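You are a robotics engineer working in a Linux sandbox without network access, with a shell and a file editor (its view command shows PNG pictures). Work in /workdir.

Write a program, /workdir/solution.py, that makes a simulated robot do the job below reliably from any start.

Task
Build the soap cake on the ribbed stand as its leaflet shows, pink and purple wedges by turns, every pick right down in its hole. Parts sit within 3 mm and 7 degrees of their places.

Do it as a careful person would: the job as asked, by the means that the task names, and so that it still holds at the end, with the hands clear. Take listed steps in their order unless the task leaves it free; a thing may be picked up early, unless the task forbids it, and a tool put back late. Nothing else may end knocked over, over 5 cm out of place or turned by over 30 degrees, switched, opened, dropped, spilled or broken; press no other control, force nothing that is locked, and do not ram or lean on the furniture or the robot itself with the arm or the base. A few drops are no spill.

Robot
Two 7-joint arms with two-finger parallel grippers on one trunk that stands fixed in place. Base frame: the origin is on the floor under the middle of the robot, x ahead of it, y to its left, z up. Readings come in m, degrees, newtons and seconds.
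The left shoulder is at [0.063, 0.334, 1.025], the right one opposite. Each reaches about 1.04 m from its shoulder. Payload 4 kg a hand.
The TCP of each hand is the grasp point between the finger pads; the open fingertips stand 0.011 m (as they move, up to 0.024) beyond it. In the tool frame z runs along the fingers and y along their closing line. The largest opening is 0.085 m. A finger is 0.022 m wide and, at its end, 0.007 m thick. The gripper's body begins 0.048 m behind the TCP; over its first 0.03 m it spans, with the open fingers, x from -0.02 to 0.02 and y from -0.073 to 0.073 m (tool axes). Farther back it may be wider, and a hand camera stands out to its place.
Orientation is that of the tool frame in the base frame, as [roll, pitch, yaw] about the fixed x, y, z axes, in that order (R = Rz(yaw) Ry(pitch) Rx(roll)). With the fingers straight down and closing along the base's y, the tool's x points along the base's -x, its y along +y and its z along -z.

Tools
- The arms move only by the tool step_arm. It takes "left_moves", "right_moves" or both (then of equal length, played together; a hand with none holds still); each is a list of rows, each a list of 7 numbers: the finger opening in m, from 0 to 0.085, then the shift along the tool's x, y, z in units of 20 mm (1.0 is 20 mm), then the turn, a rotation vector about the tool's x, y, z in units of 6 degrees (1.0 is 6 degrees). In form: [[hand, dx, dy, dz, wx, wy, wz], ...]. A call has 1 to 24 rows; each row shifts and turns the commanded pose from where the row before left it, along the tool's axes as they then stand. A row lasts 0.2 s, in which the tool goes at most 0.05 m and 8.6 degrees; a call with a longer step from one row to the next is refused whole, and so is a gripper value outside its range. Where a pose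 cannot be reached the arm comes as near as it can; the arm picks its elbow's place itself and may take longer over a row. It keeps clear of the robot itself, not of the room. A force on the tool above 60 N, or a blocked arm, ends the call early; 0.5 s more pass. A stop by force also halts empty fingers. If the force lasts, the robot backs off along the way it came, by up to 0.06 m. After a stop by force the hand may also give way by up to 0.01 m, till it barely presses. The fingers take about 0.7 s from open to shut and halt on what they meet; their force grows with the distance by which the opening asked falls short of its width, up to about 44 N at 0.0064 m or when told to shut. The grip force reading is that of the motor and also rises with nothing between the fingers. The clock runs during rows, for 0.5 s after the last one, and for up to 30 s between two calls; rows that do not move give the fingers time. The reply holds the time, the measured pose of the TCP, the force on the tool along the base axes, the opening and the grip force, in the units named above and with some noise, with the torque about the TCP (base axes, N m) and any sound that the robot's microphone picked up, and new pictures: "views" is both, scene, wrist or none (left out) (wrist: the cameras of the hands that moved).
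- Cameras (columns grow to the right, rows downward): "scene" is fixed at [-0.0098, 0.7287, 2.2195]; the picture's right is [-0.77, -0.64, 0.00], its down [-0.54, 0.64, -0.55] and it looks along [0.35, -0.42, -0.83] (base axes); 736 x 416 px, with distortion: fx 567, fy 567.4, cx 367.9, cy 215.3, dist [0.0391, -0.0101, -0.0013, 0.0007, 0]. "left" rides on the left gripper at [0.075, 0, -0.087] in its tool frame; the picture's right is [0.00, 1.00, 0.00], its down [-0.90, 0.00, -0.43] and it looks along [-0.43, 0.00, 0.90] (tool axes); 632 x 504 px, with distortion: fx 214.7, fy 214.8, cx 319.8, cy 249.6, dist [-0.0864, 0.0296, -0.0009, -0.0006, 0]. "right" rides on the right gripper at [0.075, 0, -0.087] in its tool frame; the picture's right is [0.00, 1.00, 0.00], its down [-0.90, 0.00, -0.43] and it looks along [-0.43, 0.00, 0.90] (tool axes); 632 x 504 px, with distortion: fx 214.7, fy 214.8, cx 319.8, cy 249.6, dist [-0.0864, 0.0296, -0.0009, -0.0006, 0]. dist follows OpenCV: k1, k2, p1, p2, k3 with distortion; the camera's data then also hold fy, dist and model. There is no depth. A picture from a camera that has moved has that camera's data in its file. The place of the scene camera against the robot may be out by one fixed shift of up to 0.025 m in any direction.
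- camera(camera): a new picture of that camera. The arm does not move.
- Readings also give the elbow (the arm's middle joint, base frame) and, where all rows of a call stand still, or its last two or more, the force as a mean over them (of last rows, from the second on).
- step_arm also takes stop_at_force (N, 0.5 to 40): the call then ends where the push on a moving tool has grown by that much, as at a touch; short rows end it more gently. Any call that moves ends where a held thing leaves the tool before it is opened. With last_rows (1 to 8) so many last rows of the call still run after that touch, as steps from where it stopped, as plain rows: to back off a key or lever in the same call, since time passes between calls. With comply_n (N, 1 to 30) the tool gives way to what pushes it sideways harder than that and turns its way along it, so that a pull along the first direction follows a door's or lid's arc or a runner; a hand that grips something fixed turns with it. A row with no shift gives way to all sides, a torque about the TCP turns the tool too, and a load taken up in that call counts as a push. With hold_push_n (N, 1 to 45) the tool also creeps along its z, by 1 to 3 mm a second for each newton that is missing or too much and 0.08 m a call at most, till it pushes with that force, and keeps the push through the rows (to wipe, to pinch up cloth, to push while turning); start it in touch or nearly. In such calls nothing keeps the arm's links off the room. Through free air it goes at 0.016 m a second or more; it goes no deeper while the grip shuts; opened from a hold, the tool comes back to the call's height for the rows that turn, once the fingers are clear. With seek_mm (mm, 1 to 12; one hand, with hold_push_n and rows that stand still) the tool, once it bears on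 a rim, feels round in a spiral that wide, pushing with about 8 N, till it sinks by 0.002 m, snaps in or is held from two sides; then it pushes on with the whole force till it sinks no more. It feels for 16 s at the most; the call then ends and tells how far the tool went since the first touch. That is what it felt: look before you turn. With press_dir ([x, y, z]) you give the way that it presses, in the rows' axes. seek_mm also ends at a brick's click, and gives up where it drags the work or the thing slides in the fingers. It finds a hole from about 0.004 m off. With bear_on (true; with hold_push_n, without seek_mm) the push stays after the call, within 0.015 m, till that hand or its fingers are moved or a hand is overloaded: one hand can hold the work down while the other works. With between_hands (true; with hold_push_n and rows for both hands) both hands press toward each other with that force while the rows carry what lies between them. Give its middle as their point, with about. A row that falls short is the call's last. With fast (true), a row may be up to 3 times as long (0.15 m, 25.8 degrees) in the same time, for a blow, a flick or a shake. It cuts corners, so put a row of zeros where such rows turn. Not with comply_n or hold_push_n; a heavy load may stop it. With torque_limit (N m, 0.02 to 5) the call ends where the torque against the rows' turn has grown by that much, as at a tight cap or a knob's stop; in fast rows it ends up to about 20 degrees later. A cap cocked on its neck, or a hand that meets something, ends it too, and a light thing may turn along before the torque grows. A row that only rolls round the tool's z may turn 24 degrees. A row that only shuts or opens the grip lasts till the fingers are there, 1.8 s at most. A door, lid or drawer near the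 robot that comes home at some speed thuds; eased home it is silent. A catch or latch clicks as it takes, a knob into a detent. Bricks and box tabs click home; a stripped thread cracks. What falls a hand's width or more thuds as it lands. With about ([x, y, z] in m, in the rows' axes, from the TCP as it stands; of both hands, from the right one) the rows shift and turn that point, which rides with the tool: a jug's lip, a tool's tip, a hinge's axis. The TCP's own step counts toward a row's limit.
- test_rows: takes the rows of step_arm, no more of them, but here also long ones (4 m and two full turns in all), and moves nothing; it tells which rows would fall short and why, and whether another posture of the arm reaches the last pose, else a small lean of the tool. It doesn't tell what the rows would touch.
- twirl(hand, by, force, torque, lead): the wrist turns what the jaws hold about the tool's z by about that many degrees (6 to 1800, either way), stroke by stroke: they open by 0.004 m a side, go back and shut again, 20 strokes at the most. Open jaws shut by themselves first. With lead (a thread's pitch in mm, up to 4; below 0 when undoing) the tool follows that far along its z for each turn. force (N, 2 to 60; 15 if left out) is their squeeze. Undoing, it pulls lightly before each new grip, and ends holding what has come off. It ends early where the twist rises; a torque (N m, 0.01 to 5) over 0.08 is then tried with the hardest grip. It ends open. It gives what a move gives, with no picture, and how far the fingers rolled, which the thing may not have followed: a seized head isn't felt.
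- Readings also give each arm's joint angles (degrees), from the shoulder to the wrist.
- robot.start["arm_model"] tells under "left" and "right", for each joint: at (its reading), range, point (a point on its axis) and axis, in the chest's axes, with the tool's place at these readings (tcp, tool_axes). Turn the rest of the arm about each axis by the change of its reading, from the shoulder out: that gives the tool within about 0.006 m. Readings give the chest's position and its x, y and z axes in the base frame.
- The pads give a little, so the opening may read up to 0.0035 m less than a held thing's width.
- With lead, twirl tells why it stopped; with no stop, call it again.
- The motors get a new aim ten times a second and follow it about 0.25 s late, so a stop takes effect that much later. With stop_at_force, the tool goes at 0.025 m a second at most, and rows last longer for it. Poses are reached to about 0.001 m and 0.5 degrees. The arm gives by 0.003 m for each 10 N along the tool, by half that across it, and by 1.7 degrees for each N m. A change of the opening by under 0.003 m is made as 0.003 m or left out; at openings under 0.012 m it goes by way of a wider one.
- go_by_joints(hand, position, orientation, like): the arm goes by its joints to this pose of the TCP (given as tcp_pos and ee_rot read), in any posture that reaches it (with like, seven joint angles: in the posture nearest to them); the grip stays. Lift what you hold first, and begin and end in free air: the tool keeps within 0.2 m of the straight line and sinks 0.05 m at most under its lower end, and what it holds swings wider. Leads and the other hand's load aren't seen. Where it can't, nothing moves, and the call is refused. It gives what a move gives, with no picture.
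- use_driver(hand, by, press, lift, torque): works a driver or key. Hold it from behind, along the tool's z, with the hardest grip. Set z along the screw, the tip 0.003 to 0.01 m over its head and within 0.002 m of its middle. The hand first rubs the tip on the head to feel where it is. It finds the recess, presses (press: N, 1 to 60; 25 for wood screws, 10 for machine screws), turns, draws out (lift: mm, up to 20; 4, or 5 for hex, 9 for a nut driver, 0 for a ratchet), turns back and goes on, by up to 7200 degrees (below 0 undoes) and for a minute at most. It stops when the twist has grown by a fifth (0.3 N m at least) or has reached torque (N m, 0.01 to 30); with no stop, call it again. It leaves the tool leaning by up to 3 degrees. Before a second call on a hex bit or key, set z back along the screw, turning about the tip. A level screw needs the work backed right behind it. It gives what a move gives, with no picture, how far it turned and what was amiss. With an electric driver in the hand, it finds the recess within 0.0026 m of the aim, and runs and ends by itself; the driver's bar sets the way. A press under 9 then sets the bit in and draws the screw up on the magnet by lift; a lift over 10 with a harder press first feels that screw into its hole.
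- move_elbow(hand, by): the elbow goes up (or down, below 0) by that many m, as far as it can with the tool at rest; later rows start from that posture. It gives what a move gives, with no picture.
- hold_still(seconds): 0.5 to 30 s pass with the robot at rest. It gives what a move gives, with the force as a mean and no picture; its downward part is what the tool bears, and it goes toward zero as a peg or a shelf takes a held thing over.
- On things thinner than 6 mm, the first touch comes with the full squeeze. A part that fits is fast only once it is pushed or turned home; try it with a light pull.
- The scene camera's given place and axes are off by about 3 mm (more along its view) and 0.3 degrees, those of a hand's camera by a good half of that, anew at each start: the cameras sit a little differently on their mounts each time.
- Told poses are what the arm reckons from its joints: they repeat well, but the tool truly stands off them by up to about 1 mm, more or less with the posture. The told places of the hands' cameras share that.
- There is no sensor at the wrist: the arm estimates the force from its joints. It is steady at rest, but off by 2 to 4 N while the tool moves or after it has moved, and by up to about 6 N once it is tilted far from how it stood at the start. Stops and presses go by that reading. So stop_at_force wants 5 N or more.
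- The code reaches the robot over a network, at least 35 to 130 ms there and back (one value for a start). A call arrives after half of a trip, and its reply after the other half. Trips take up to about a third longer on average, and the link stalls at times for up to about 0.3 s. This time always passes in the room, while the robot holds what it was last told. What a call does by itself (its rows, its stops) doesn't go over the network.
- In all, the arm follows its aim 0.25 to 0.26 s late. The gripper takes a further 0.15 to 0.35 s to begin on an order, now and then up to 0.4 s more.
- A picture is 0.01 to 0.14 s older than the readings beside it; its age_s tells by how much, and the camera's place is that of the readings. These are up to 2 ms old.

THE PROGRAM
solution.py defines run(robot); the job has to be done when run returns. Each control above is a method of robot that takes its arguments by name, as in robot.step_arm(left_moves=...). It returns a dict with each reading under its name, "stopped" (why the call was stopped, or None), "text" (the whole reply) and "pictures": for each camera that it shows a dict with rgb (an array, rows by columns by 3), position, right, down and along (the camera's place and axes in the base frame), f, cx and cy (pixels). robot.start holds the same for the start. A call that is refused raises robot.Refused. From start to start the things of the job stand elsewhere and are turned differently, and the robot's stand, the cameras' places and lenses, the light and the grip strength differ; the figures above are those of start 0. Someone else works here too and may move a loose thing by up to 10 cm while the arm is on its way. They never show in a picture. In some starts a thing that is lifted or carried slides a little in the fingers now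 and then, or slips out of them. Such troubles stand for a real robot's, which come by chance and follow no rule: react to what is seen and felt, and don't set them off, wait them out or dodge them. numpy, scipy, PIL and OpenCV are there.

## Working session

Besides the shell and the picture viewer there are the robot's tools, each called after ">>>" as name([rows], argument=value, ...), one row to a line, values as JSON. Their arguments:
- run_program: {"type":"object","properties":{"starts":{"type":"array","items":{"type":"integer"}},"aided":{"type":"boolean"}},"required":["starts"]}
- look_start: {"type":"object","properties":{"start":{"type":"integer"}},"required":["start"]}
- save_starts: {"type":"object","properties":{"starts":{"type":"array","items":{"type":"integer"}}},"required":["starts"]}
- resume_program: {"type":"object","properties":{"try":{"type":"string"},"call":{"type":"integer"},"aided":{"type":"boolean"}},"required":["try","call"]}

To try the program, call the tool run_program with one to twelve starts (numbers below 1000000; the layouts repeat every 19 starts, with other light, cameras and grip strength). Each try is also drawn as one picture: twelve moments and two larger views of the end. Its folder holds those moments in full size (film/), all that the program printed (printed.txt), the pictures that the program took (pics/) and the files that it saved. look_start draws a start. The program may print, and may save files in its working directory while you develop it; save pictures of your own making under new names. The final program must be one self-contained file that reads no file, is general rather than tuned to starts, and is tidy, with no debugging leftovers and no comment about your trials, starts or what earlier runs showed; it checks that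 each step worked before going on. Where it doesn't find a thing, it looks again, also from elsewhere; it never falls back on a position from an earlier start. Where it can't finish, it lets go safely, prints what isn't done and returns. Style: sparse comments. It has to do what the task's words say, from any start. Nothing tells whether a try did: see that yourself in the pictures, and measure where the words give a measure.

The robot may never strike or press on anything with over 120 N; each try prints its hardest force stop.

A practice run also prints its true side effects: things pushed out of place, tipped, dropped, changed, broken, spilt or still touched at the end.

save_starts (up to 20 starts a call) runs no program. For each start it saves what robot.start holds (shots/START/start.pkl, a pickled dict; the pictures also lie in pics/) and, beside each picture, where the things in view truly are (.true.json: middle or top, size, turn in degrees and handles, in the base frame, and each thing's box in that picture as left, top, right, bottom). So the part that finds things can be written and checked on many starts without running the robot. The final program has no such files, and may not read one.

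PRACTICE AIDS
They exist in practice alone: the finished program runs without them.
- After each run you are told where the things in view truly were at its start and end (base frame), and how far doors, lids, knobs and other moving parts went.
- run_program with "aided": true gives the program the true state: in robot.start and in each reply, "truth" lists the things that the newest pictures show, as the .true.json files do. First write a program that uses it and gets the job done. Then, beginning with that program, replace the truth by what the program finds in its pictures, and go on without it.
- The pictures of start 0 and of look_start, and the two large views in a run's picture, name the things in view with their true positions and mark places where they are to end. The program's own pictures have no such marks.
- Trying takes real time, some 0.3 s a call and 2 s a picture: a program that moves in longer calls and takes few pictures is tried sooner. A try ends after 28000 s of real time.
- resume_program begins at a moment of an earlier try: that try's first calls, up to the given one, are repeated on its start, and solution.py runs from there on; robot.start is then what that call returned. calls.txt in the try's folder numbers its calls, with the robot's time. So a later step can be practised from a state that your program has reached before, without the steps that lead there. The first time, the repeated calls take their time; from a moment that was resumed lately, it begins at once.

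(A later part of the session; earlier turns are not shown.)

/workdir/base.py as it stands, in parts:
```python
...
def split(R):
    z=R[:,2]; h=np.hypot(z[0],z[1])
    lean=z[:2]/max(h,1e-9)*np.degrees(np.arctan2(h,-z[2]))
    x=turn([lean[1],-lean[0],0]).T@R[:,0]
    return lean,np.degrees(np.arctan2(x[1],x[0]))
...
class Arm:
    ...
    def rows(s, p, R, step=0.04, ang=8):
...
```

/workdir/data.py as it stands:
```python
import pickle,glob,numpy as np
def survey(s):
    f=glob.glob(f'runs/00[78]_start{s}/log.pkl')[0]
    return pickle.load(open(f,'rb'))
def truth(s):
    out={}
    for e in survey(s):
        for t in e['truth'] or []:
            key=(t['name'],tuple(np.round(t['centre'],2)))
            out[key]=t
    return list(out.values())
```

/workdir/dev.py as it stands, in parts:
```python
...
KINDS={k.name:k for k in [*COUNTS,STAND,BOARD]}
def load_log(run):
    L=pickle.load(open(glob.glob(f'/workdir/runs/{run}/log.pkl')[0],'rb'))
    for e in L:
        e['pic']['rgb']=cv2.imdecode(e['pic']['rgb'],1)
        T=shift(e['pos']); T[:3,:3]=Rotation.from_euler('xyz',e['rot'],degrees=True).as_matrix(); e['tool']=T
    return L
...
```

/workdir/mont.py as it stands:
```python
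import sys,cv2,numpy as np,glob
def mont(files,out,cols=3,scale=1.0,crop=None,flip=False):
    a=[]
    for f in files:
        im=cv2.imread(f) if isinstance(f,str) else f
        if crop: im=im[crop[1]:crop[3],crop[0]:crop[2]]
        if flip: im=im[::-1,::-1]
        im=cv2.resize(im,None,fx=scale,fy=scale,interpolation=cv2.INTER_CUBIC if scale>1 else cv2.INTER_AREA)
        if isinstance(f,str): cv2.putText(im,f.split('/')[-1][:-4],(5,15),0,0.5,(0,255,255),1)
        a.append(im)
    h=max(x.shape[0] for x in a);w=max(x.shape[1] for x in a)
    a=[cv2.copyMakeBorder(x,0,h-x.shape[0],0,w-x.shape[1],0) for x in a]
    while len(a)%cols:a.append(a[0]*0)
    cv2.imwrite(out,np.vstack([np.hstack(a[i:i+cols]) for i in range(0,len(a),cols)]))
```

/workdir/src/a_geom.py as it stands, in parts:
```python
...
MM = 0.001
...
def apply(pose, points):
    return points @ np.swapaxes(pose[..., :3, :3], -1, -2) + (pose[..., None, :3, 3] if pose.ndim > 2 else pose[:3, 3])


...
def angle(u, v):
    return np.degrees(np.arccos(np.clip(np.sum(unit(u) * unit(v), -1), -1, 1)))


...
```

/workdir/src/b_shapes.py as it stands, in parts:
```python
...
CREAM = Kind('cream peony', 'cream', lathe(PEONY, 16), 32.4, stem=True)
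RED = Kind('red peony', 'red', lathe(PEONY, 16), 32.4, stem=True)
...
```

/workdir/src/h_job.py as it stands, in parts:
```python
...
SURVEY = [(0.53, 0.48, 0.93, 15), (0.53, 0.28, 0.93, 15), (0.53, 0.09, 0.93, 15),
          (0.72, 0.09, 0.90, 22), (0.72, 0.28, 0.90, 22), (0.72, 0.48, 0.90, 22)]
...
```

>>> run_program(starts=[1,2,4,11,13,17], aided=true)

```text
start 1: the program ran to its end; ended at 1240 s after 675 calls; force stops 0; side effects: none; picture: runs/011_start1/film.png
truly, at the start (base frame, m): pink soap wedge middle [0.552, 0.042, 0.762], turned 0.0 degrees; cream soap peony middle [0.858, 0.256, 0.755], turned -110.0 degrees; pink soap wedge middle [0.541, 0.123, 0.762], turned -179.0 degrees; cream soap peony middle [0.879, 0.101, 0.755], turned 22.0 degrees; pink soap wedge middle [0.547, 0.197, 0.762], turned 3.0 degrees; cream soap peony middle [0.622, 0.3, 0.755], turned 81.0 degrees; pink soap wedge middle [0.55, 0.287, 0.762], turned -176.0 degrees; cream soap peony middle [0.634, 0.049, 0.757], turned -42.0 degrees; purple soap wedge middle [0.553, -0.112, 0.762], turned 179.0 degrees; red soap peony middle [0.755, -0.357, 0.755], turned -63.0 degrees; purple soap wedge middle [0.533, -0.187, 0.762], turned -180.0 degrees; red soap peony middle [0.8, -0.29, 0.755], turned -118.0 degrees; purple soap wedge middle [0.54, -0.262, 0.762], turned -3.0 degrees; red soap peony middle [0.627, -0.361, 0.752], turned 8.0 degrees; purple soap wedge middle [0.53, -0.362, 0.762], turned -177.0 degrees; red soap peony middle [0.705, -0.255, 0.761], turned 120.0 degrees
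truly, at the end (base frame, m): pink soap wedge middle [0.69, -0.09, 0.792], turned -90.0 degrees; cream soap peony middle [0.858, 0.256, 0.755], turned -110.0 degrees; pink soap wedge middle [0.636, -0.035, 0.792], turned -180.0 degrees; cream soap peony middle [0.879, 0.101, 0.755], turned 22.0 degrees; cream soap peony middle [0.622, 0.3, 0.755], turned 81.0 degrees; pink soap wedge middle [0.69, 0.021, 0.792], turned 91.0 degrees; cream soap peony middle [0.638, 0.044, 0.755], turned -45.0 degrees; purple soap wedge middle [0.732, -0.071, 0.795], turned -44.0 degrees; red soap peony middle [0.755, -0.357, 0.755], turned -63.0 degrees; purple soap wedge middle [0.729, 0.005, 0.792], turned 45.0 degrees; red soap peony middle [0.8, -0.29, 0.755], turned -118.0 degrees; red soap peony middle [0.627, -0.361, 0.752], turned 8.0 degrees; purple soap wedge middle [0.651, -0.073, 0.792], turned -135.0 degrees; red soap peony middle [0.705, -0.255, 0.761], turned 120.0 degrees; tall round soap middle [0.547, -0.031, 0.777], turned -92.0 degrees; fluted green soap middle [0.705, 0.119, 0.761], turned -90.0 degrees
the purple wedge did not stay in its place
the purple wedge did not stay in its place
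the stand is not in sight
the stand is not in sight
the stand is not in sight
the stand is not in sight
the stand is not in sight
the stand is not in sight
the stand is not in sight

start 2: the program ran to its end; ended at 2115 s after 1092 calls; force stops 0; side effects: none; picture: runs/011_start2/film.png
truly, at the start (base frame, m): pink soap wedge middle [0.572, -0.004, 0.762], turned 5.0 degrees; cream soap peony middle [0.876, -0.021, 0.755], turned -130.0 degrees; pink soap wedge middle [0.601, 0.072, 0.762], turned 178.0 degrees; cream soap peony middle [0.671, 0.119, 0.761], turned -21.0 degrees; pink soap wedge middle [0.597, 0.147, 0.762], turned 3.0 degrees; cream soap peony middle [0.673, 0.269, 0.755], turned 56.0 degrees; pink soap wedge middle [0.593, 0.223, 0.762], turned 178.0 degrees; cream soap peony middle [0.873, 0.206, 0.755], turned 7.0 degrees; purple soap wedge middle [0.586, -0.157, 0.762], turned 0.0 degrees; red soap peony middle [0.688, -0.25, 0.761], turned -90.0 degrees; purple soap wedge middle [0.601, -0.242, 0.762], turned 178.0 degrees; red soap peony middle [0.552, -0.31, 0.755], turned 126.0 degrees; purple soap wedge middle [0.581, -0.381, 0.762], turned 2.0 degrees; red soap peony middle [0.836, -0.213, 0.755], turned -132.0 degrees; purple soap wedge middle [0.57, -0.502, 0.762], turned 3.0 degrees; red soap peony middle [0.791, -0.344, 0.753], turned 85.0 degrees
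truly, at the end (base frame, m): pink soap wedge middle [0.74, -0.14, 0.792], turned -90.0 degrees; cream soap peony middle [0.74, -0.027, 0.818], turned -155.0 degrees; pink soap wedge middle [0.686, -0.084, 0.792], turned 180.0 degrees; cream soap peony middle [0.74, -0.141, 0.818], turned -50.0 degrees; pink soap wedge middle [0.796, -0.086, 0.792], turned 0.0 degrees; cream soap peony middle [0.798, -0.087, 0.818], turned -140.0 degrees; pink soap wedge middle [0.74, -0.029, 0.792], turned 89.0 degrees; cream soap peony middle [0.685, -0.084, 0.818], turned -85.0 degrees; purple soap wedge middle [0.78, -0.045, 0.792], turned 45.0 degrees; red soap peony middle [0.7, -0.123, 0.818], turned -90.0 degrees; purple soap wedge middle [0.78, -0.124, 0.792], turned -45.0 degrees; red soap peony middle [0.7, -0.046, 0.818], turned 125.0 degrees; purple soap wedge middle [0.701, -0.047, 0.792], turned 135.0 degrees; red soap peony middle [0.781, -0.126, 0.818], turned -126.0 degrees; purple soap wedge middle [0.701, -0.123, 0.792], turned -135.0 degrees; red soap peony middle [0.781, -0.044, 0.818], turned 59.0 degrees
the pink wedge slipped out of the left hand
the pink wedge did not stay in its place
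the pink wedge did not stay in its place
the fluted green soap is not where it was put
the stand is not in sight
the stand is not in sight
the stand is not in sight
the stand is not in sight
the stand is not in sight
the stand is not in sight
the stand is not in sight

start 4: the program ran to its end; ended at 2097 s after 1115 calls; force stops 0; side effects: none; picture: runs/011_start4/film.png
truly, at the start (base frame, m): pink soap wedge middle [0.597, -0.003, 0.762], turned -2.0 degrees; cream soap peony middle [0.689, 0.069, 0.761], turned -90.0 degrees; pink soap wedge middle [0.614, 0.086, 0.762], turned 173.0 degrees; cream soap peony middle [0.83, 0.215, 0.755], turned -121.0 degrees; pink soap wedge middle [0.589, 0.162, 0.762], turned -179.0 degrees; cream soap peony middle [0.661, 0.252, 0.755], turned 15.0 degrees; pink soap wedge middle [0.564, 0.254, 0.762], turned -1.0 degrees; cream soap peony middle [0.761, 0.029, 0.752], turned 6.0 degrees; purple soap wedge middle [0.583, -0.159, 0.762], turned -62.0 degrees; red soap peony middle [0.689, -0.239, 0.761], turned -90.0 degrees; purple soap wedge middle [0.592, -0.241, 0.762], turned -178.0 degrees; red soap peony middle [0.816, -0.248, 0.755], turned 50.0 degrees; purple soap wedge middle [0.599, -0.317, 0.762], turned 4.0 degrees; red soap peony middle [0.643, -0.43, 0.755], turned 69.0 degrees; purple soap wedge middle [0.555, -0.408, 0.762], turned 26.0 degrees; red soap peony middle [0.755, -0.305, 0.761], turned 120.0 degrees
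truly, at the end (base frame, m): pink soap wedge middle [0.741, -0.139, 0.792], turned -90.0 degrees; cream soap peony middle [0.741, -0.141, 0.818], turned -171.0 degrees; pink soap wedge middle [0.687, -0.085, 0.792], turned -179.0 degrees; cream soap peony middle [0.74, -0.027, 0.818], turned -107.0 degrees; pink soap wedge middle [0.74, -0.029, 0.792], turned 91.0 degrees; cream soap peony middle [0.799, -0.083, 0.818], turned 14.0 degrees; pink soap wedge middle [0.797, -0.084, 0.792], turned 0.0 degrees; cream soap peony middle [0.684, -0.085, 0.818], turned -9.0 degrees; purple soap wedge middle [0.781, -0.045, 0.792], turned 45.0 degrees; red soap peony middle [0.7, -0.045, 0.818], turned 55.0 degrees; purple soap wedge middle [0.779, -0.123, 0.792], turned -45.0 degrees; red soap peony middle [0.78, -0.124, 0.818], turned 80.0 degrees; purple soap wedge middle [0.701, -0.046, 0.792], turned 135.0 degrees; red soap peony middle [0.782, -0.044, 0.818], turned -6.0 degrees; purple soap wedge middle [0.703, -0.123, 0.792], turned -135.0 degrees; red soap peony middle [0.702, -0.124, 0.818], turned 130.0 degrees
the purple wedge did not stay in its place
the purple wedge did not stay in its place
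the stand is not in sight
the purple wedge does not go into its place
the fluted green soap is not where it was put
the stand is not in sight
the stand is not in sight
the stand is not in sight
the stand is not in sight
the stand is not in sight
the stand is not in sight
the stand is not in sight

start 11: the program ran to its end; ended at 1787 s after 946 calls; force stops 0; side effects: none; picture: runs/011_start11/film.png
truly, at the start (base frame, m): pink soap wedge middle [0.538, 0.195, 0.762], turned 98.0 degrees; cream soap peony middle [0.663, 0.456, 0.755], turned 155.0 degrees; pink soap wedge middle [0.551, 0.272, 0.762], turned 178.0 degrees; cream soap peony middle [0.639, 0.335, 0.761], turned -20.0 degrees; pink soap wedge middle [0.547, 0.347, 0.762], turned 3.0 degrees; cream soap peony middle [0.743, 0.428, 0.753], turned 37.0 degrees; pink soap wedge middle [0.556, 0.444, 0.763], turned 179.0 degrees; cream soap peony middle [0.774, 0.324, 0.755], turned 16.0 degrees; purple soap wedge middle [0.542, 0.04, 0.762], turned 6.0 degrees; red soap peony middle [0.78, -0.196, 0.755], turned -137.0 degrees; purple soap wedge middle [0.54, -0.042, 0.762], turned 179.0 degrees; red soap peony middle [0.633, -0.089, 0.761], turned -19.0 degrees; purple soap wedge middle [0.547, -0.117, 0.762], turned 3.0 degrees; red soap peony middle [0.82, -0.024, 0.755], turned 40.0 degrees; purple soap wedge middle [0.529, -0.208, 0.762], turned -171.0 degrees; red soap peony middle [0.789, -0.122, 0.755], turned 71.0 degrees
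truly, at the end (base frame, m): pink soap wedge middle [0.635, 0.116, 0.792], turned 179.0 degrees; cream soap peony middle [0.691, 0.171, 0.818], turned 87.0 degrees; pink soap wedge middle [0.689, 0.059, 0.792], turned -90.0 degrees; cream soap peony middle [0.633, 0.115, 0.818], turned -159.0 degrees; pink soap wedge middle [0.746, 0.116, 0.792], turned 0.0 degrees; cream soap peony middle [0.749, 0.116, 0.818], turned -46.0 degrees; pink soap wedge middle [0.691, 0.17, 0.792], turned 90.0 degrees; cream soap peony middle [0.688, 0.057, 0.818], turned 5.0 degrees; purple soap wedge middle [0.73, 0.155, 0.792], turned 45.0 degrees; red soap peony middle [0.65, 0.156, 0.818], turned -100.0 degrees; purple soap wedge middle [0.651, 0.077, 0.792], turned -135.0 degrees; red soap peony middle [0.732, 0.156, 0.818], turned 13.0 degrees; purple soap wedge middle [0.652, 0.154, 0.792], turned 135.0 degrees; red soap peony middle [0.73, 0.075, 0.818], turned 52.0 degrees; purple soap wedge middle [0.729, 0.076, 0.792], turned -45.0 degrees; red soap peony middle [0.649, 0.076, 0.818], turned 35.0 degrees
the purple wedge did not stay in its place
the fluted green soap is not where it was put
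the stand is not in sight
the stand is not in sight
the stand is not in sight
the stand is not in sight
the stand is not in sight
the stand is not in sight
the stand is not in sight

start 13: the program ran to its end; ended at 1901 s after 1037 calls; force stops 0; side effects: none; picture: runs/011_start13/film.png
truly, at the start (base frame, m): pink soap wedge middle [0.547, 0.097, 0.762], turned -2.0 degrees; cream soap peony middle [0.641, 0.13, 0.753], turned -7.0 degrees; pink soap wedge middle [0.551, 0.172, 0.762], turned 178.0 degrees; cream soap peony middle [0.749, 0.231, 0.752], turned -97.0 degrees; pink soap wedge middle [0.557, 0.249, 0.762], turned 0.0 degrees; cream soap peony middle [0.579, 0.317, 0.755], turned -63.0 degrees; pink soap wedge middle [0.512, 0.399, 0.762], turned -173.0 degrees; cream soap peony middle [0.849, 0.236, 0.755], turned -152.0 degrees; purple soap wedge middle [0.547, -0.067, 0.762], turned -2.0 degrees; red soap peony middle [0.601, -0.127, 0.753], turned -90.0 degrees; purple soap wedge middle [0.551, -0.142, 0.762], turned 178.0 degrees; red soap peony middle [0.769, -0.295, 0.755], turned -90.0 degrees; purple soap wedge middle [0.53, -0.229, 0.762], turned -13.0 degrees; red soap peony middle [0.645, -0.314, 0.752], turned -5.0 degrees; purple soap wedge middle [0.548, -0.323, 0.762], turned 114.0 degrees; red soap peony middle [0.705, -0.205, 0.761], turned 120.0 degrees
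truly, at the end (base frame, m): pink soap wedge middle [0.69, -0.041, 0.792], turned -91.0 degrees; cream soap peony middle [0.641, 0.13, 0.753], turned -7.0 degrees; pink soap wedge middle [0.691, 0.07, 0.792], turned 89.0 degrees; cream soap peony middle [0.749, 0.231, 0.752], turned -97.0 degrees; pink soap wedge middle [0.637, 0.015, 0.792], turned 179.0 degrees; cream soap peony middle [0.579, 0.317, 0.755], turned -63.0 degrees; pink soap wedge middle [0.747, 0.012, 0.792], turned -1.0 degrees; cream soap peony middle [0.849, 0.236, 0.755], turned -152.0 degrees; purple soap wedge middle [0.734, 0.05, 0.795], turned 44.0 degrees; red soap peony middle [0.601, -0.127, 0.753], turned -90.0 degrees; purple soap wedge middle [0.653, 0.053, 0.792], turned 135.0 degrees; red soap peony middle [0.769, -0.295, 0.755], turned -90.0 degrees; purple soap wedge middle [0.73, -0.025, 0.792], turned -46.0 degrees; red soap peony middle [0.645, -0.314, 0.752], turned -5.0 degrees; purple soap wedge middle [0.651, -0.024, 0.792], turned -135.0 degrees; red soap peony middle [0.705, -0.205, 0.761], turned 120.0 degrees
the purple wedge does not go into its place
the purple wedge did not stay in its place
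the purple wedge did not stay in its place
the purple wedge did not stay in its place
the purple wedge did not stay in its place
the purple wedge does not go into its place
the purple wedge did not stay in its place

start 17: the program ran to its end; ended at 1094 s after 450 calls; force stops 0; side effects: none; picture: runs/011_start17/film.png
truly, at the start (base frame, m): pink soap wedge middle [0.583, 0.187, 0.762], turned -5.0 degrees; cream soap peony middle [0.659, 0.451, 0.753], turned -178.0 degrees; pink soap wedge middle [0.599, 0.264, 0.762], turned -178.0 degrees; cream soap peony middle [0.72, 0.454, 0.752], turned 45.0 degrees; pink soap wedge middle [0.6, 0.346, 0.762], turned 7.0 degrees; cream soap peony middle [0.916, 0.332, 0.755], turned 75.0 degrees; pink soap wedge middle [0.575, 0.432, 0.762], turned 63.0 degrees; cream soap peony middle [0.834, 0.439, 0.755], turned 9.0 degrees; purple soap wedge middle [0.597, 0.033, 0.762], turned -2.0 degrees; red soap peony middle [0.689, -0.039, 0.761], turned -90.0 degrees; purple soap wedge middle [0.587, -0.042, 0.762], turned -180.0 degrees; red soap peony middle [0.689, -0.105, 0.761], turned -20.0 degrees; purple soap wedge middle [0.578, -0.16, 0.762], turned -11.0 degrees; red soap peony middle [0.728, -0.211, 0.753], turned 69.0 degrees; purple soap wedge middle [0.576, -0.274, 0.763], turned 84.0 degrees; red soap peony middle [0.811, -0.079, 0.755], turned 88.0 degrees
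truly, at the end (base frame, m): pink soap wedge middle [0.872, 0.193, 0.792], turned -43.0 degrees; cream soap peony middle [0.653, 0.46, 0.753], turned 178.0 degrees; pink soap wedge middle [0.822, 0.173, 0.794], turned -126.0 degrees; cream soap peony middle [0.713, 0.468, 0.753], turned 42.0 degrees; pink soap wedge middle [0.87, 0.271, 0.792], turned 47.0 degrees; cream soap peony middle [0.916, 0.332, 0.755], turned 75.0 degrees; pink soap wedge middle [0.733, 0.325, 0.78], turned -42.0 degrees; cream soap peony middle [0.834, 0.439, 0.755], turned 9.0 degrees; purple soap wedge middle [0.828, 0.311, 0.8], turned 89.0 degrees; red soap peony middle [0.689, -0.039, 0.761], turned -90.0 degrees; purple soap wedge middle [0.821, 0.239, 0.8], turned -52.0 degrees; red soap peony middle [0.689, -0.105, 0.761], turned -20.0 degrees; purple soap wedge middle [0.589, -0.005, 0.763], turned 0.0 degrees; red soap peony middle [0.728, -0.211, 0.753], turned 69.0 degrees; purple soap wedge middle [0.576, -0.274, 0.763], turned 84.0 degrees; red soap peony middle [0.811, -0.079, 0.755], turned 88.0 degrees
the left arm did not get where it was sent
the fingers met something on their way to the pink wedge
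the fingers met something on their way to the pink wedge
the fingers met something on their way to the pink wedge
no hand can bring the pink wedge to its place
no hand can bring the pink wedge to its place
no hand can bring the pink wedge to its place
no hand can bring the pink wedge to its place
```

```bash
cd /workdir && cat > lg.sh <<'E'
#!/bin/sh
# lg.sh RUN FROM TO : log lines ; lg.sh RUN : events
if [ -z "$2" ]; then grep -E "TAKE|CHECK|MISHAP|SLID|SURVEY|HANDOVER|SETDOWN|INSERTED|Trace" runs/$1/log.txt | cut -c1-${W:-170}
else awk -v a=$2 -v b=$3 '{n=substr($1,2)+0} n>=a&&n<=b' runs/$1/log.txt | sed -E "s/ T \[[^]]*\]//; s/\{'stop_at_force': 8.0\}/FEEL/; s/\{'views': 'wrist'\}/LOOK/; s/ +/ /g; s/STOP stopped in (row [0-9]+) \([a-z ]*\): /STOP \1 /" | cut -c1-${W:-190}; fi
E
chmod +x lg.sh; ./lg.sh 011_start17 | head -42
```

```text
[2] SURVEY
[28] TAKE pink wedge left at [575.09 430.51 762.24] err [ 0.09 -1.49  0.24] tilt 0.0/0 dyaw 0.4 hand tilt 0
[51] INSERTED calls 2 off [ 0.56  0.01 -0.5 ] F [0.4 0.1 4.4]
[57] CHECK pink wedge [-0.57  0.13 -1.05] tilt 0.3 ok at [685.4  114.01 791.05] err [ 0.4  -0.99 -1.95] tilt 0.3/0 dyaw -0.3
[57] TAKE pink wedge left at [599.79 344.66 762.29] err [-0.21 -1.34  0.29] tilt 0.0/0 dyaw 0.2 hand tilt 7
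[79] INSERTED calls 4 off [0.26 0.15 0.27] F [1.6 0.3 1.7]
[85] CHECK pink wedge [-0.52 -0.26 -0.79] tilt 0.3 ok at [739.74 168.69 791.7 ] err [-0.26 -1.31 -0.3 ] tilt 0.3/0 dyaw 0.2
[85] TAKE pink wedge left at [599.04 263.7  762.39] err [ 0.04 -0.3   0.39] tilt 0.0/0 dyaw -0.0 hand tilt 15
[99]  load at [680.29 -31.32 832.57] err [-0.71 -0.32 -0.43] tilt 0.1/0 dyaw 0.1 SLID [-2.72  0.1   1.18] [ 0.01 -4.3   0.02] now at [677.97 -31.43 830.72] err [-3.03 -0.
[101]  load at [739.71  59.8  806.34] err [ 1.71 -0.2  -0.66] tilt 0.1/5 dyaw -0.0 SLID [-2.34  0.   -0.22] [0.   4.85 0.01] now at [737.43  59.8  805.77] err [-0.57 -0.2
[106] INSERTED calls 3 off [-0.01 -0.03 -0.91] F [2.  2.  6.1]
[112] CHECK pink wedge [ 0.59  0.3  -0.59] tilt 0.8 ok at [739.79  59.05 791.62] err [-0.21 -0.95 -0.38] tilt 0.8/0 dyaw -0.5
[112] TAKE pink wedge left at [582.22 185.94 762.4 ] err [-0.78 -1.06  0.4 ] tilt 0.0/0 dyaw 0.1 hand tilt 30
[130] INSERTED calls 2 off [ 0.1   0.03 -1.08] F [1.3 0.5 4.3]
[136] CHECK pink wedge [-0.3   0.22 -1.32] tilt 0.4 ok at [794.41 113.98 791.35] err [ 0.41 -2.02 -0.65] tilt 0.4/0 dyaw -0.2
[136] TAKE purple wedge left at [596.32  32.81 762.39] err [-0.68 -0.19  0.39] tilt 0.0/0 dyaw 0.1 hand tilt 0
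[160] INSERTED calls 2 off [ 0.9  -0.45 -1.27] F [1.8 0.8 6.2]
[166] CHECK purple wedge [-0.94 -0.7  -1.65] tilt 0.4 ok at [701.62 152.52 791.4 ] err [-0.38 -1.48 -0.6 ] tilt 0.4/0 dyaw -0.1
[166] TAKE purple wedge left at [586.33 -41.45 762.43] err [-0.67  0.55  0.43] tilt 0.0/0 dyaw 0.3 hand tilt 0
[189] INSERTED calls 2 off [ 0.04 -0.2   1.71] F [ 3.1  2.  -0.3]
[195] CHECK purple wedge [ 0.86  1.41 -0.5 ] tilt 0.6 ok at [700.96  74.54 791.5 ] err [-0.04 -1.46 -0.5 ] tilt 0.6/0 dyaw 0.4
[195] TAKE purple wedge left at [ 577.43 -159.74  762.27] err [-0.57  0.26  0.27] tilt 0.0/0 dyaw 0.5 hand tilt 8
[207]  load at [688.97 122.19 863.65] err [-1.03 -0.81 19.65] tilt 0.3/1 dyaw 0.4 SLID [-2.92 -0.02 -1.26] [-0.   -1.51  0.01] now at [686.85 124.4  864.51] err [-3.15  1
[209] MISHAP the left arm did not get where it was sent
[210] SETDOWN
[217] SURVEY
[243] TAKE pink wedge left at [872.13 191.92 792.43] err [-0.87 -1.08  0.43] tilt 0.0/0 dyaw -0.8 hand tilt 45
[253] MISHAP the fingers met something on their way to the pink wedge
[256] SURVEY
[282] TAKE pink wedge left at [869.25 269.91 792.18] err [-0.75 -1.09  0.18] tilt 0.0/0 dyaw -0.2 hand tilt 30
[292] MISHAP the fingers met something on their way to the pink wedge
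[295] SURVEY
[321] TAKE pink wedge left at [871.98 191.66 792.37] err [-1.02 -1.34  0.37] tilt 0.0/0 dyaw -0.9 hand tilt 45
[331] MISHAP the fingers met something on their way to the pink wedge
[334] SURVEY
[360] MISHAP no hand can bring the pink wedge to its place
[363] SURVEY
[389] MISHAP no hand can bring the pink wedge to its place
[392] SURVEY
[418] MISHAP no hand can bring the pink wedge to its place
[421] SURVEY
[447] MISHAP no hand can bring the pink wedge to its place
```

View /workdir/runs/011_start17/film.png

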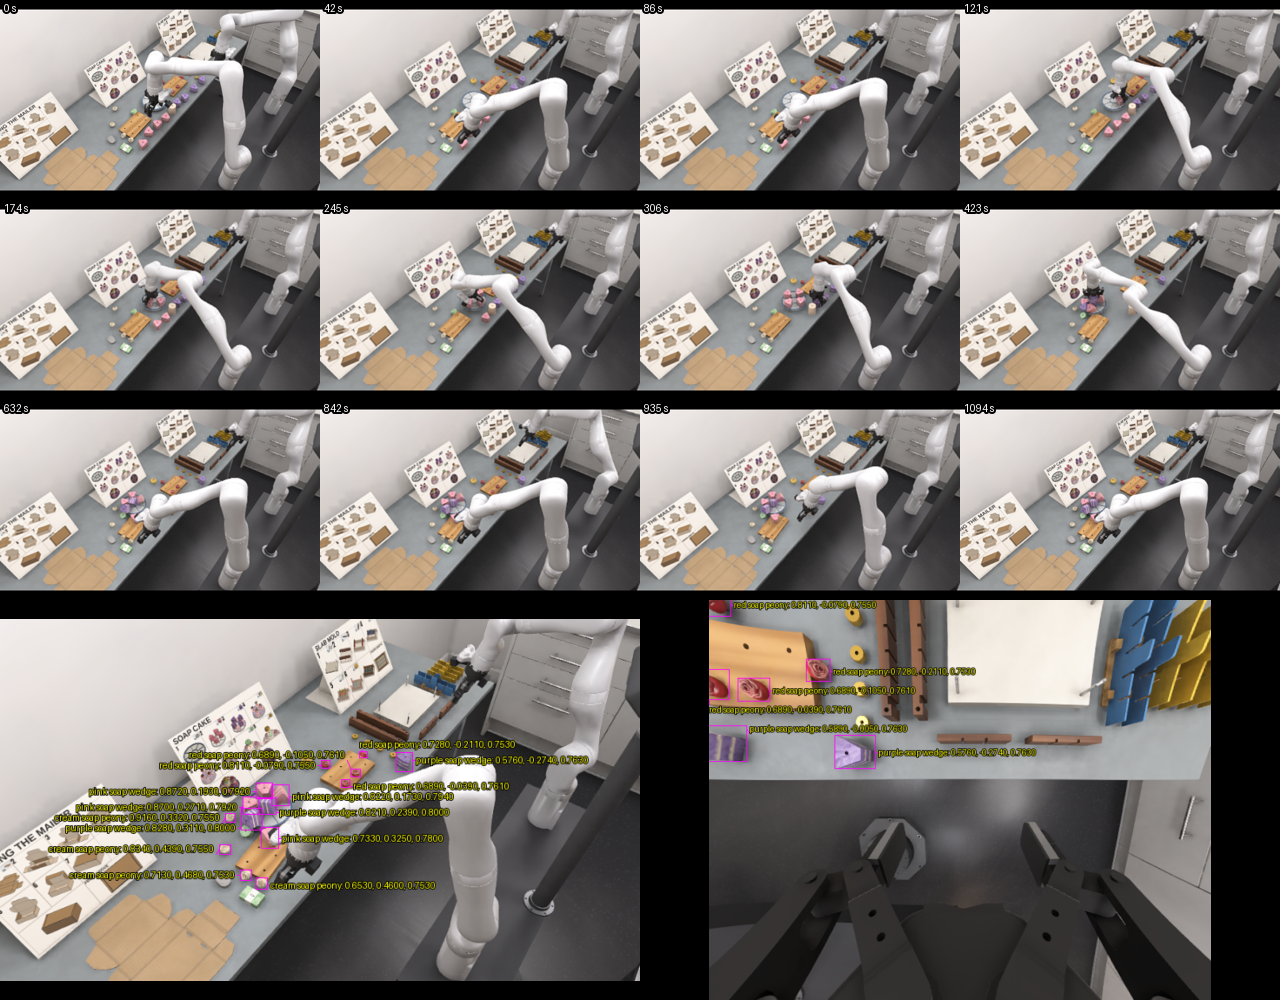

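```bash
cd /workdir && ./lg.sh 011_start17 195 216
```

```text
[195] 397s l rows 1 LOOK at [610.1 14.7 847.8] w 59.2 F [4.0, -1.1, -0.5] q [31 54 3 58 -2 68 16] 
[195] base seat [699.1 74.48 769.53] yaw -135.5
[195] refit purple wedge 2 0.96 moved [ 0.07 -0.57 -2.37] at [700.96 74.54 791.5 ] err [-0.04 -1.46 -0.5 ] tilt 0.6/0 dyaw 0.4
[195] CHECK purple wedge [ 0.86 1.41 -0.5 ] tilt 0.6 ok at [700.96 74.54 791.5 ] err [-0.04 -1.46 -0.5 ] tilt 0.6/0 dyaw 0.4
[195] TAKE purple wedge left at [ 577.43 -159.74 762.27] err [-0.57 0.26 0.27] tilt 0.0/0 dyaw 0.5 hand tilt 8
[196] 401s l rows 14 at [517.6 -97.7 817.1] w 59.2 F [1.5, -0.1, -0.8] q [ 33 54 -14 67 6 57 56] 
[197] 402s l rows 1 LOOK at [517.6 -97.7 817.3] w 59.2 F [1.6, 0.0, -0.6] q [ 33 54 -14 67 6 57 56] 
[198] 404s l rows 10 at [ 667.5 -129.2 818.2] w 59.2 F [2.3, 0.4, 0.0] q [ 32 72 -14 25 6 74 64] 
[199] 405s l rows 1 LOOK at [ 667.4 -129.3 818.2] w 59.2 F [2.4, 0.3, 0.2] q [ 32 72 -14 25 6 74 64] 
[199] refit purple wedge 2 0.98 moved [-0.84 -0.39 -1.22] at [ 576.58 -160.14 761.05] err [-1.42 -0.14 -0.95] tilt 0.2/0 dyaw 0.5
[200] 408s l rows 8 at [ 576.9 -159. 826. ] w 59.2 F [0.8, 1.2, 1.9] q [ 37 66 -13 37 6 74 57] 
[201] 408s l rows 1 LOOK at [ 577.1 -159. 826.4] w 59.2 F [0.7, 0.9, 1.7] q [ 37 66 -13 37 6 74 57] 
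[201] refit purple wedge 1 1.02 moved [0.48 0.21 0.04] at [ 577.06 -159.93 761.09] err [-0.94 0.07 -0.91] tilt 0.1/0 dyaw 0.3
[202] 411s l rows 12 FEEL at [ 576.8 -158.6 776.2] w 59.2 F [2.0, -0.1, 2.2] q [ 37 70 -13 38 6 69 57] 
[202] feel off [ 0.04 0.53 -0.05] 0.41
[203] 412s l rows 1 LOOK at [ 576.9 -158.8 776.7] w 59.2 F [2.1, -0.1, 2.3] q [ 37 70 -13 38 6 69 57] 
[203] refit purple wedge 1 1.00 moved [0.34 0.51 0.01] at [ 576.93 -159.62 761.06] err [-1.07 0.38 -0.94] tilt 0.1/0 dyaw 0.3
[203] refit purple wedge 4 0.93 moved [0.19 0.12 0.19] at [ 576.78 -160.02 761.24] err [-1.22 -0.02 -0.76] tilt 0.3/0 dyaw 0.3
[204] 414s l rows 1 at [ 577. -158.9 776.6] w 50.0 F [1.8, -0.1, 2.6] q [ 37 70 -13 38 6 69 57] 
[205] 416s l rows 5 at [ 577.2 -159.2 797.4] w 50.0 F [0.9, 0.1, 0.6] q [ 37 68 -13 37 6 72 57] 
[205] PUT purple wedge [780.44 154.35 769.52]
[206] 420s l rows 15 at [688. 123.1 879. ] w 50.0 F [-0.3, -4.1, 0.9] q [15 52 -2 58 -3 65 30] 
[207] 421s l rows 1 LOOK at [688.1 123.2 879.1] w 50.0 F [-0.3, -3.8, 0.9] q [15 51 -2 58 -3 65 30] 
[207] load at [688.97 122.19 863.65] err [-1.03 -0.81 19.65] tilt 0.3/1 dyaw 0.4 SLID [-2.92 -0.02 -1.26] [-0. -1.51 0.01] now at [686.85 124.4 864.51] err [-3.15 1.4 20.51] tilt 1.5/1 dyaw 
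[208] 423s l rows 10 at [811. 238.8 874.4] w 50.3 F [-4.0, -4.7, 29.6] q [ 4 68 -3 23 -4 79 41] 
[209] 425s l rows 4 at [810.2 242.1 850.4] w 50.0 F [-1.9, -6.8, 31.6] q [ 4 69 -2 26 -3 76 41] 
[209] MISHAP the left arm did not get where it was sent
[210] 426s l rows 4 at [805.7 248.3 852.5] w 50.0 F [2.6, -2.6, 3.2] q [ 4 69 -2 24 -2 79 41] 
[210] SETDOWN
[211] 430s l rows 17 at [586.7 -0.6 802.4] w 50.0 F [0.5, 0.3, -0.8] q [ 22 54 -12 70 2 53 59] 
[212] 432s l rows 2 at [588.3 -1.3 807.8] w 50.0 F [0.6, 0.5, -1.9] q [ 22 53 -12 70 3 53 59] 
[213] 436s l rows 20 FEEL at [588.6 -1.8 771.5] w 50.0 F [1.5, 0.8, -0.7] q [ 22 56 -12 71 3 49 59] 
[213] feel off [ 0.62 -0.43 0.37] 0.23
[214] 437s l rows 1 at [588.6 -1.8 771.7] w 59.2 F [1.1, 0.9, 0.4] q [ 22 56 -12 71 3 49 60] 
[215] 439s l rows 5 at [588.9 -1.3 811.9] w 58.8 F [2.4, 0.1, -1.1] q [ 22 53 -13 69 3 54 60] 
[216] 444s l rows 21 at [498.3 480.2 978.5] w 58.8 F [1.5, 0.2, -0.5] q [-13 16 13 103 -13 49 32] 
```

```bash
cd /workdir && cat > slides.py <<'E'
from dev import *
import itertools
for run in sys.argv[1:]:
  for d in sorted(glob.glob(f'runs/{run}*')):
    L=load_log(d[5:]);n=0;out=[]
    for held,G in itertools.groupby(L,lambda e:e['load'] and e['load'][0]):
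        if not held: continue
        G=list(G);k=KINDS[held];n+=1;rows=[];h=G[0]['load'][1]
        for e in G:
            p=e['tool']@h;c=apply(p,np.array([0,0,0.003]) if k in(CREAM,RED) else k.body.centre)
            C=[t for t in e['truth'] or [] if held.split()[0] in t['name']]
            if not C: continue
            b=min(C,key=lambda t:np.linalg.norm(c-t['centre']))
            w=(np.array(b['centre'])-c)/MM
            rows.append((e['n'],w@e['tool'][:3,:3],b.get('tilt'),angle(p[:3,2],Z),w[2]))
        if any(np.linalg.norm(r[1])>2.2 and np.linalg.norm(r[1])<60 or abs(r[2]-r[3])>3.5 for r in rows):
            out.append(f'  {held[:9]} ht{angle(G[0]["tool"][:3,2],-Z):.0f} '+' '.join(f'{r[0]}:{r[1].round(0).astype(int)}t{r[2]}/{r[3]:.0f}' for r in rows))
    print(d,n,'carries');print('\n'.join(out))
E
python slides.py 010 011; grep -h "held thing" runs/01[01]*/log.txt | cut -c1-100
```

```text
runs/010_start0 19 carries
  pink wedg ht3 116:[3 0 1]t3/3 118:[4 0 1]t1/0 122:[ 4 -1  1]t1/0
  cream peo ht24 416:[0 0 0]t3/3 418:[-2  1  4]t0/0 424:[-1  0  4]t1/1
  red peony ht16 574:[-1 -1  2]t5/1 576:[-1 -1  1]t5/1 582:[0 0 2]t5/1
  red peony ht37 652:[-1  0  1]t4/1 654:[-1  0  1]t5/1 660:[-1  0  1]t5/1
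runs/011_start1 11 carries
  purple we ht7 288:[ 1  1 -1]t5/0 290:[ 1  1 -1]t5/0 292:[ 1  1 -1]t11/6
  purple we ht8 398:[-1  0 -1]t4/0 400:[-1  0 -1]t5/0 402:[-1  0 -1]t4/1
runs/011_start11 20 carries
  purple we ht18 371:[-1  0  1]t14/13 373:[-1  0  0]t5/0 375:[-1  0  1]t5/0
runs/011_start13 15 carries
  purple we ht7 344:[1 1 0]t6/0 346:[2 1 0]t8/3 348:[1 0 0]t9/3
  purple we ht8 537:[ 2  0 -1]t5/0 539:[ 2  0 -2]t5/0 541:[ 2  1 -1]t10/5
  purple we ht7 652:[ 1  0 -1]t5/0 654:[ 2  0 -1]t5/0 656:[ 1  0 -1]t10/5
  purple we ht7 772:[ 2  0 -1]t5/0 774:[ 2  0 -1]t5/0 776:[ 2  0 -1]t9/5
  purple we ht7 885:[ 2  0 -2]t5/0 887:[ 1  0 -2]t5/0 889:[ 2  0 -2]t9/5
runs/011_start17 7 carries
  pink wedg ht15 97:[ 1 -1  0]t0/0 99:[1 0 0]t0/0 101:[-4  0  0]t5/4
  pink wedg ht30 124:[ 2  0 -2]t4/4 126:[ 2  1 -1]t14/14 128:[ 2  0 -1]t4/4
  purple we ht8 207:[-2 -1 19]t1/0
runs/011_start2 24 carries
  pink wedg ht9 44:[ 0  0 -2]t10/9 46:[ 0  0 -3]t0/0 48:[ 0  0 -2]t1/0
  pink wedg ht8 71:[ 0 -1 -2]t0/1 73:[ 0  1 -2]t0/0 75:[ 0  0 -1]t1/0
  pink wedg ht15 143:[ 0  0 -2]t0/0 145:[-1  0  1]t4/0 147:[-1  0  1]t12/8
  pink wedg ht15 203:[ 1 -1 -2]t6/0 205:[6 0 0]t6/0 207:[7 0 0]t10/5
  pink wedg ht15 261:[ 2 -1 -2]t6/0 263:[ 2  0 -3]t6/0 265:[ 1  0 -3]t7/0
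  pink wedg ht30 294:[-3  0 -3]t4/4 296:[-3  1 -3]t19/19 298:[-3  1 -3]t5/5
  purple we ht0 323:[1 0 0]t5/0 325:[ 2  0 -1]t8/9 327:[1 1 0]t1/5
  cream peo ht23 656:[2 1 1]t1/1 658:[2 0 0]t6/6 660:[2 0 0]t1/1
runs/011_start4 22 carries
  pink wedg ht7 41:[ 1  0 -2]t0/0 43:[ 0  0 -2]t0/0 45:[ 1  0 -3]t0/0
  pink wedg ht15 100:[ 1 -1 -3]t0/0 102:[ 1  0 -2]t0/0 104:[ 1  0 -2]t0/0
  purple we ht0 188:[ 0  0 -2]t0/0 190:[ 0  0 -2]t0/0 192:[ 0  0 -2]t0/0
  purple we ht15 214:[ 0  1 -2]t1/0 216:[ 0  0 -2]t1/0 218:[ 0  1 -2]t4/4
  purple we ht11 289:[ 2  0 -2]t8/4 291:[ 1  0 -1]t5/0 293:[ 2  0 -2]t9/4
  purple we ht11 424:[ 2  0 -2]t8/4 426:[ 1  1 -2]t5/0 428:[ 1  0 -2]t9/4
  purple we ht8 530:[ 1  1 -1]t0/0 532:[ 1  0 -2]t4/3 534:[ 0  0 -2]t2/1
  cream peo ht15 620:[ 0 -1 -2]t0/0 622:[ 0  0 -2]t0/0 624:[-1  0 -2]t0/0
[264]    481s r rows 14  at [ 607.  -144.6  852.4] w 0.0 F [0.0, -1.1, 0.7] T [0.04, 0.02, -0.17] q 
[264]       TEXT stopped in row 6 (right hand): the held thing left the tool; the commanded pose is 
[102]    213s l rows 19  at [602.3 210.1 850.5] w 6.8 F [1.0, 0.3, 1.6] T [-0.18, 0.19, -0.11] q [ 3
```

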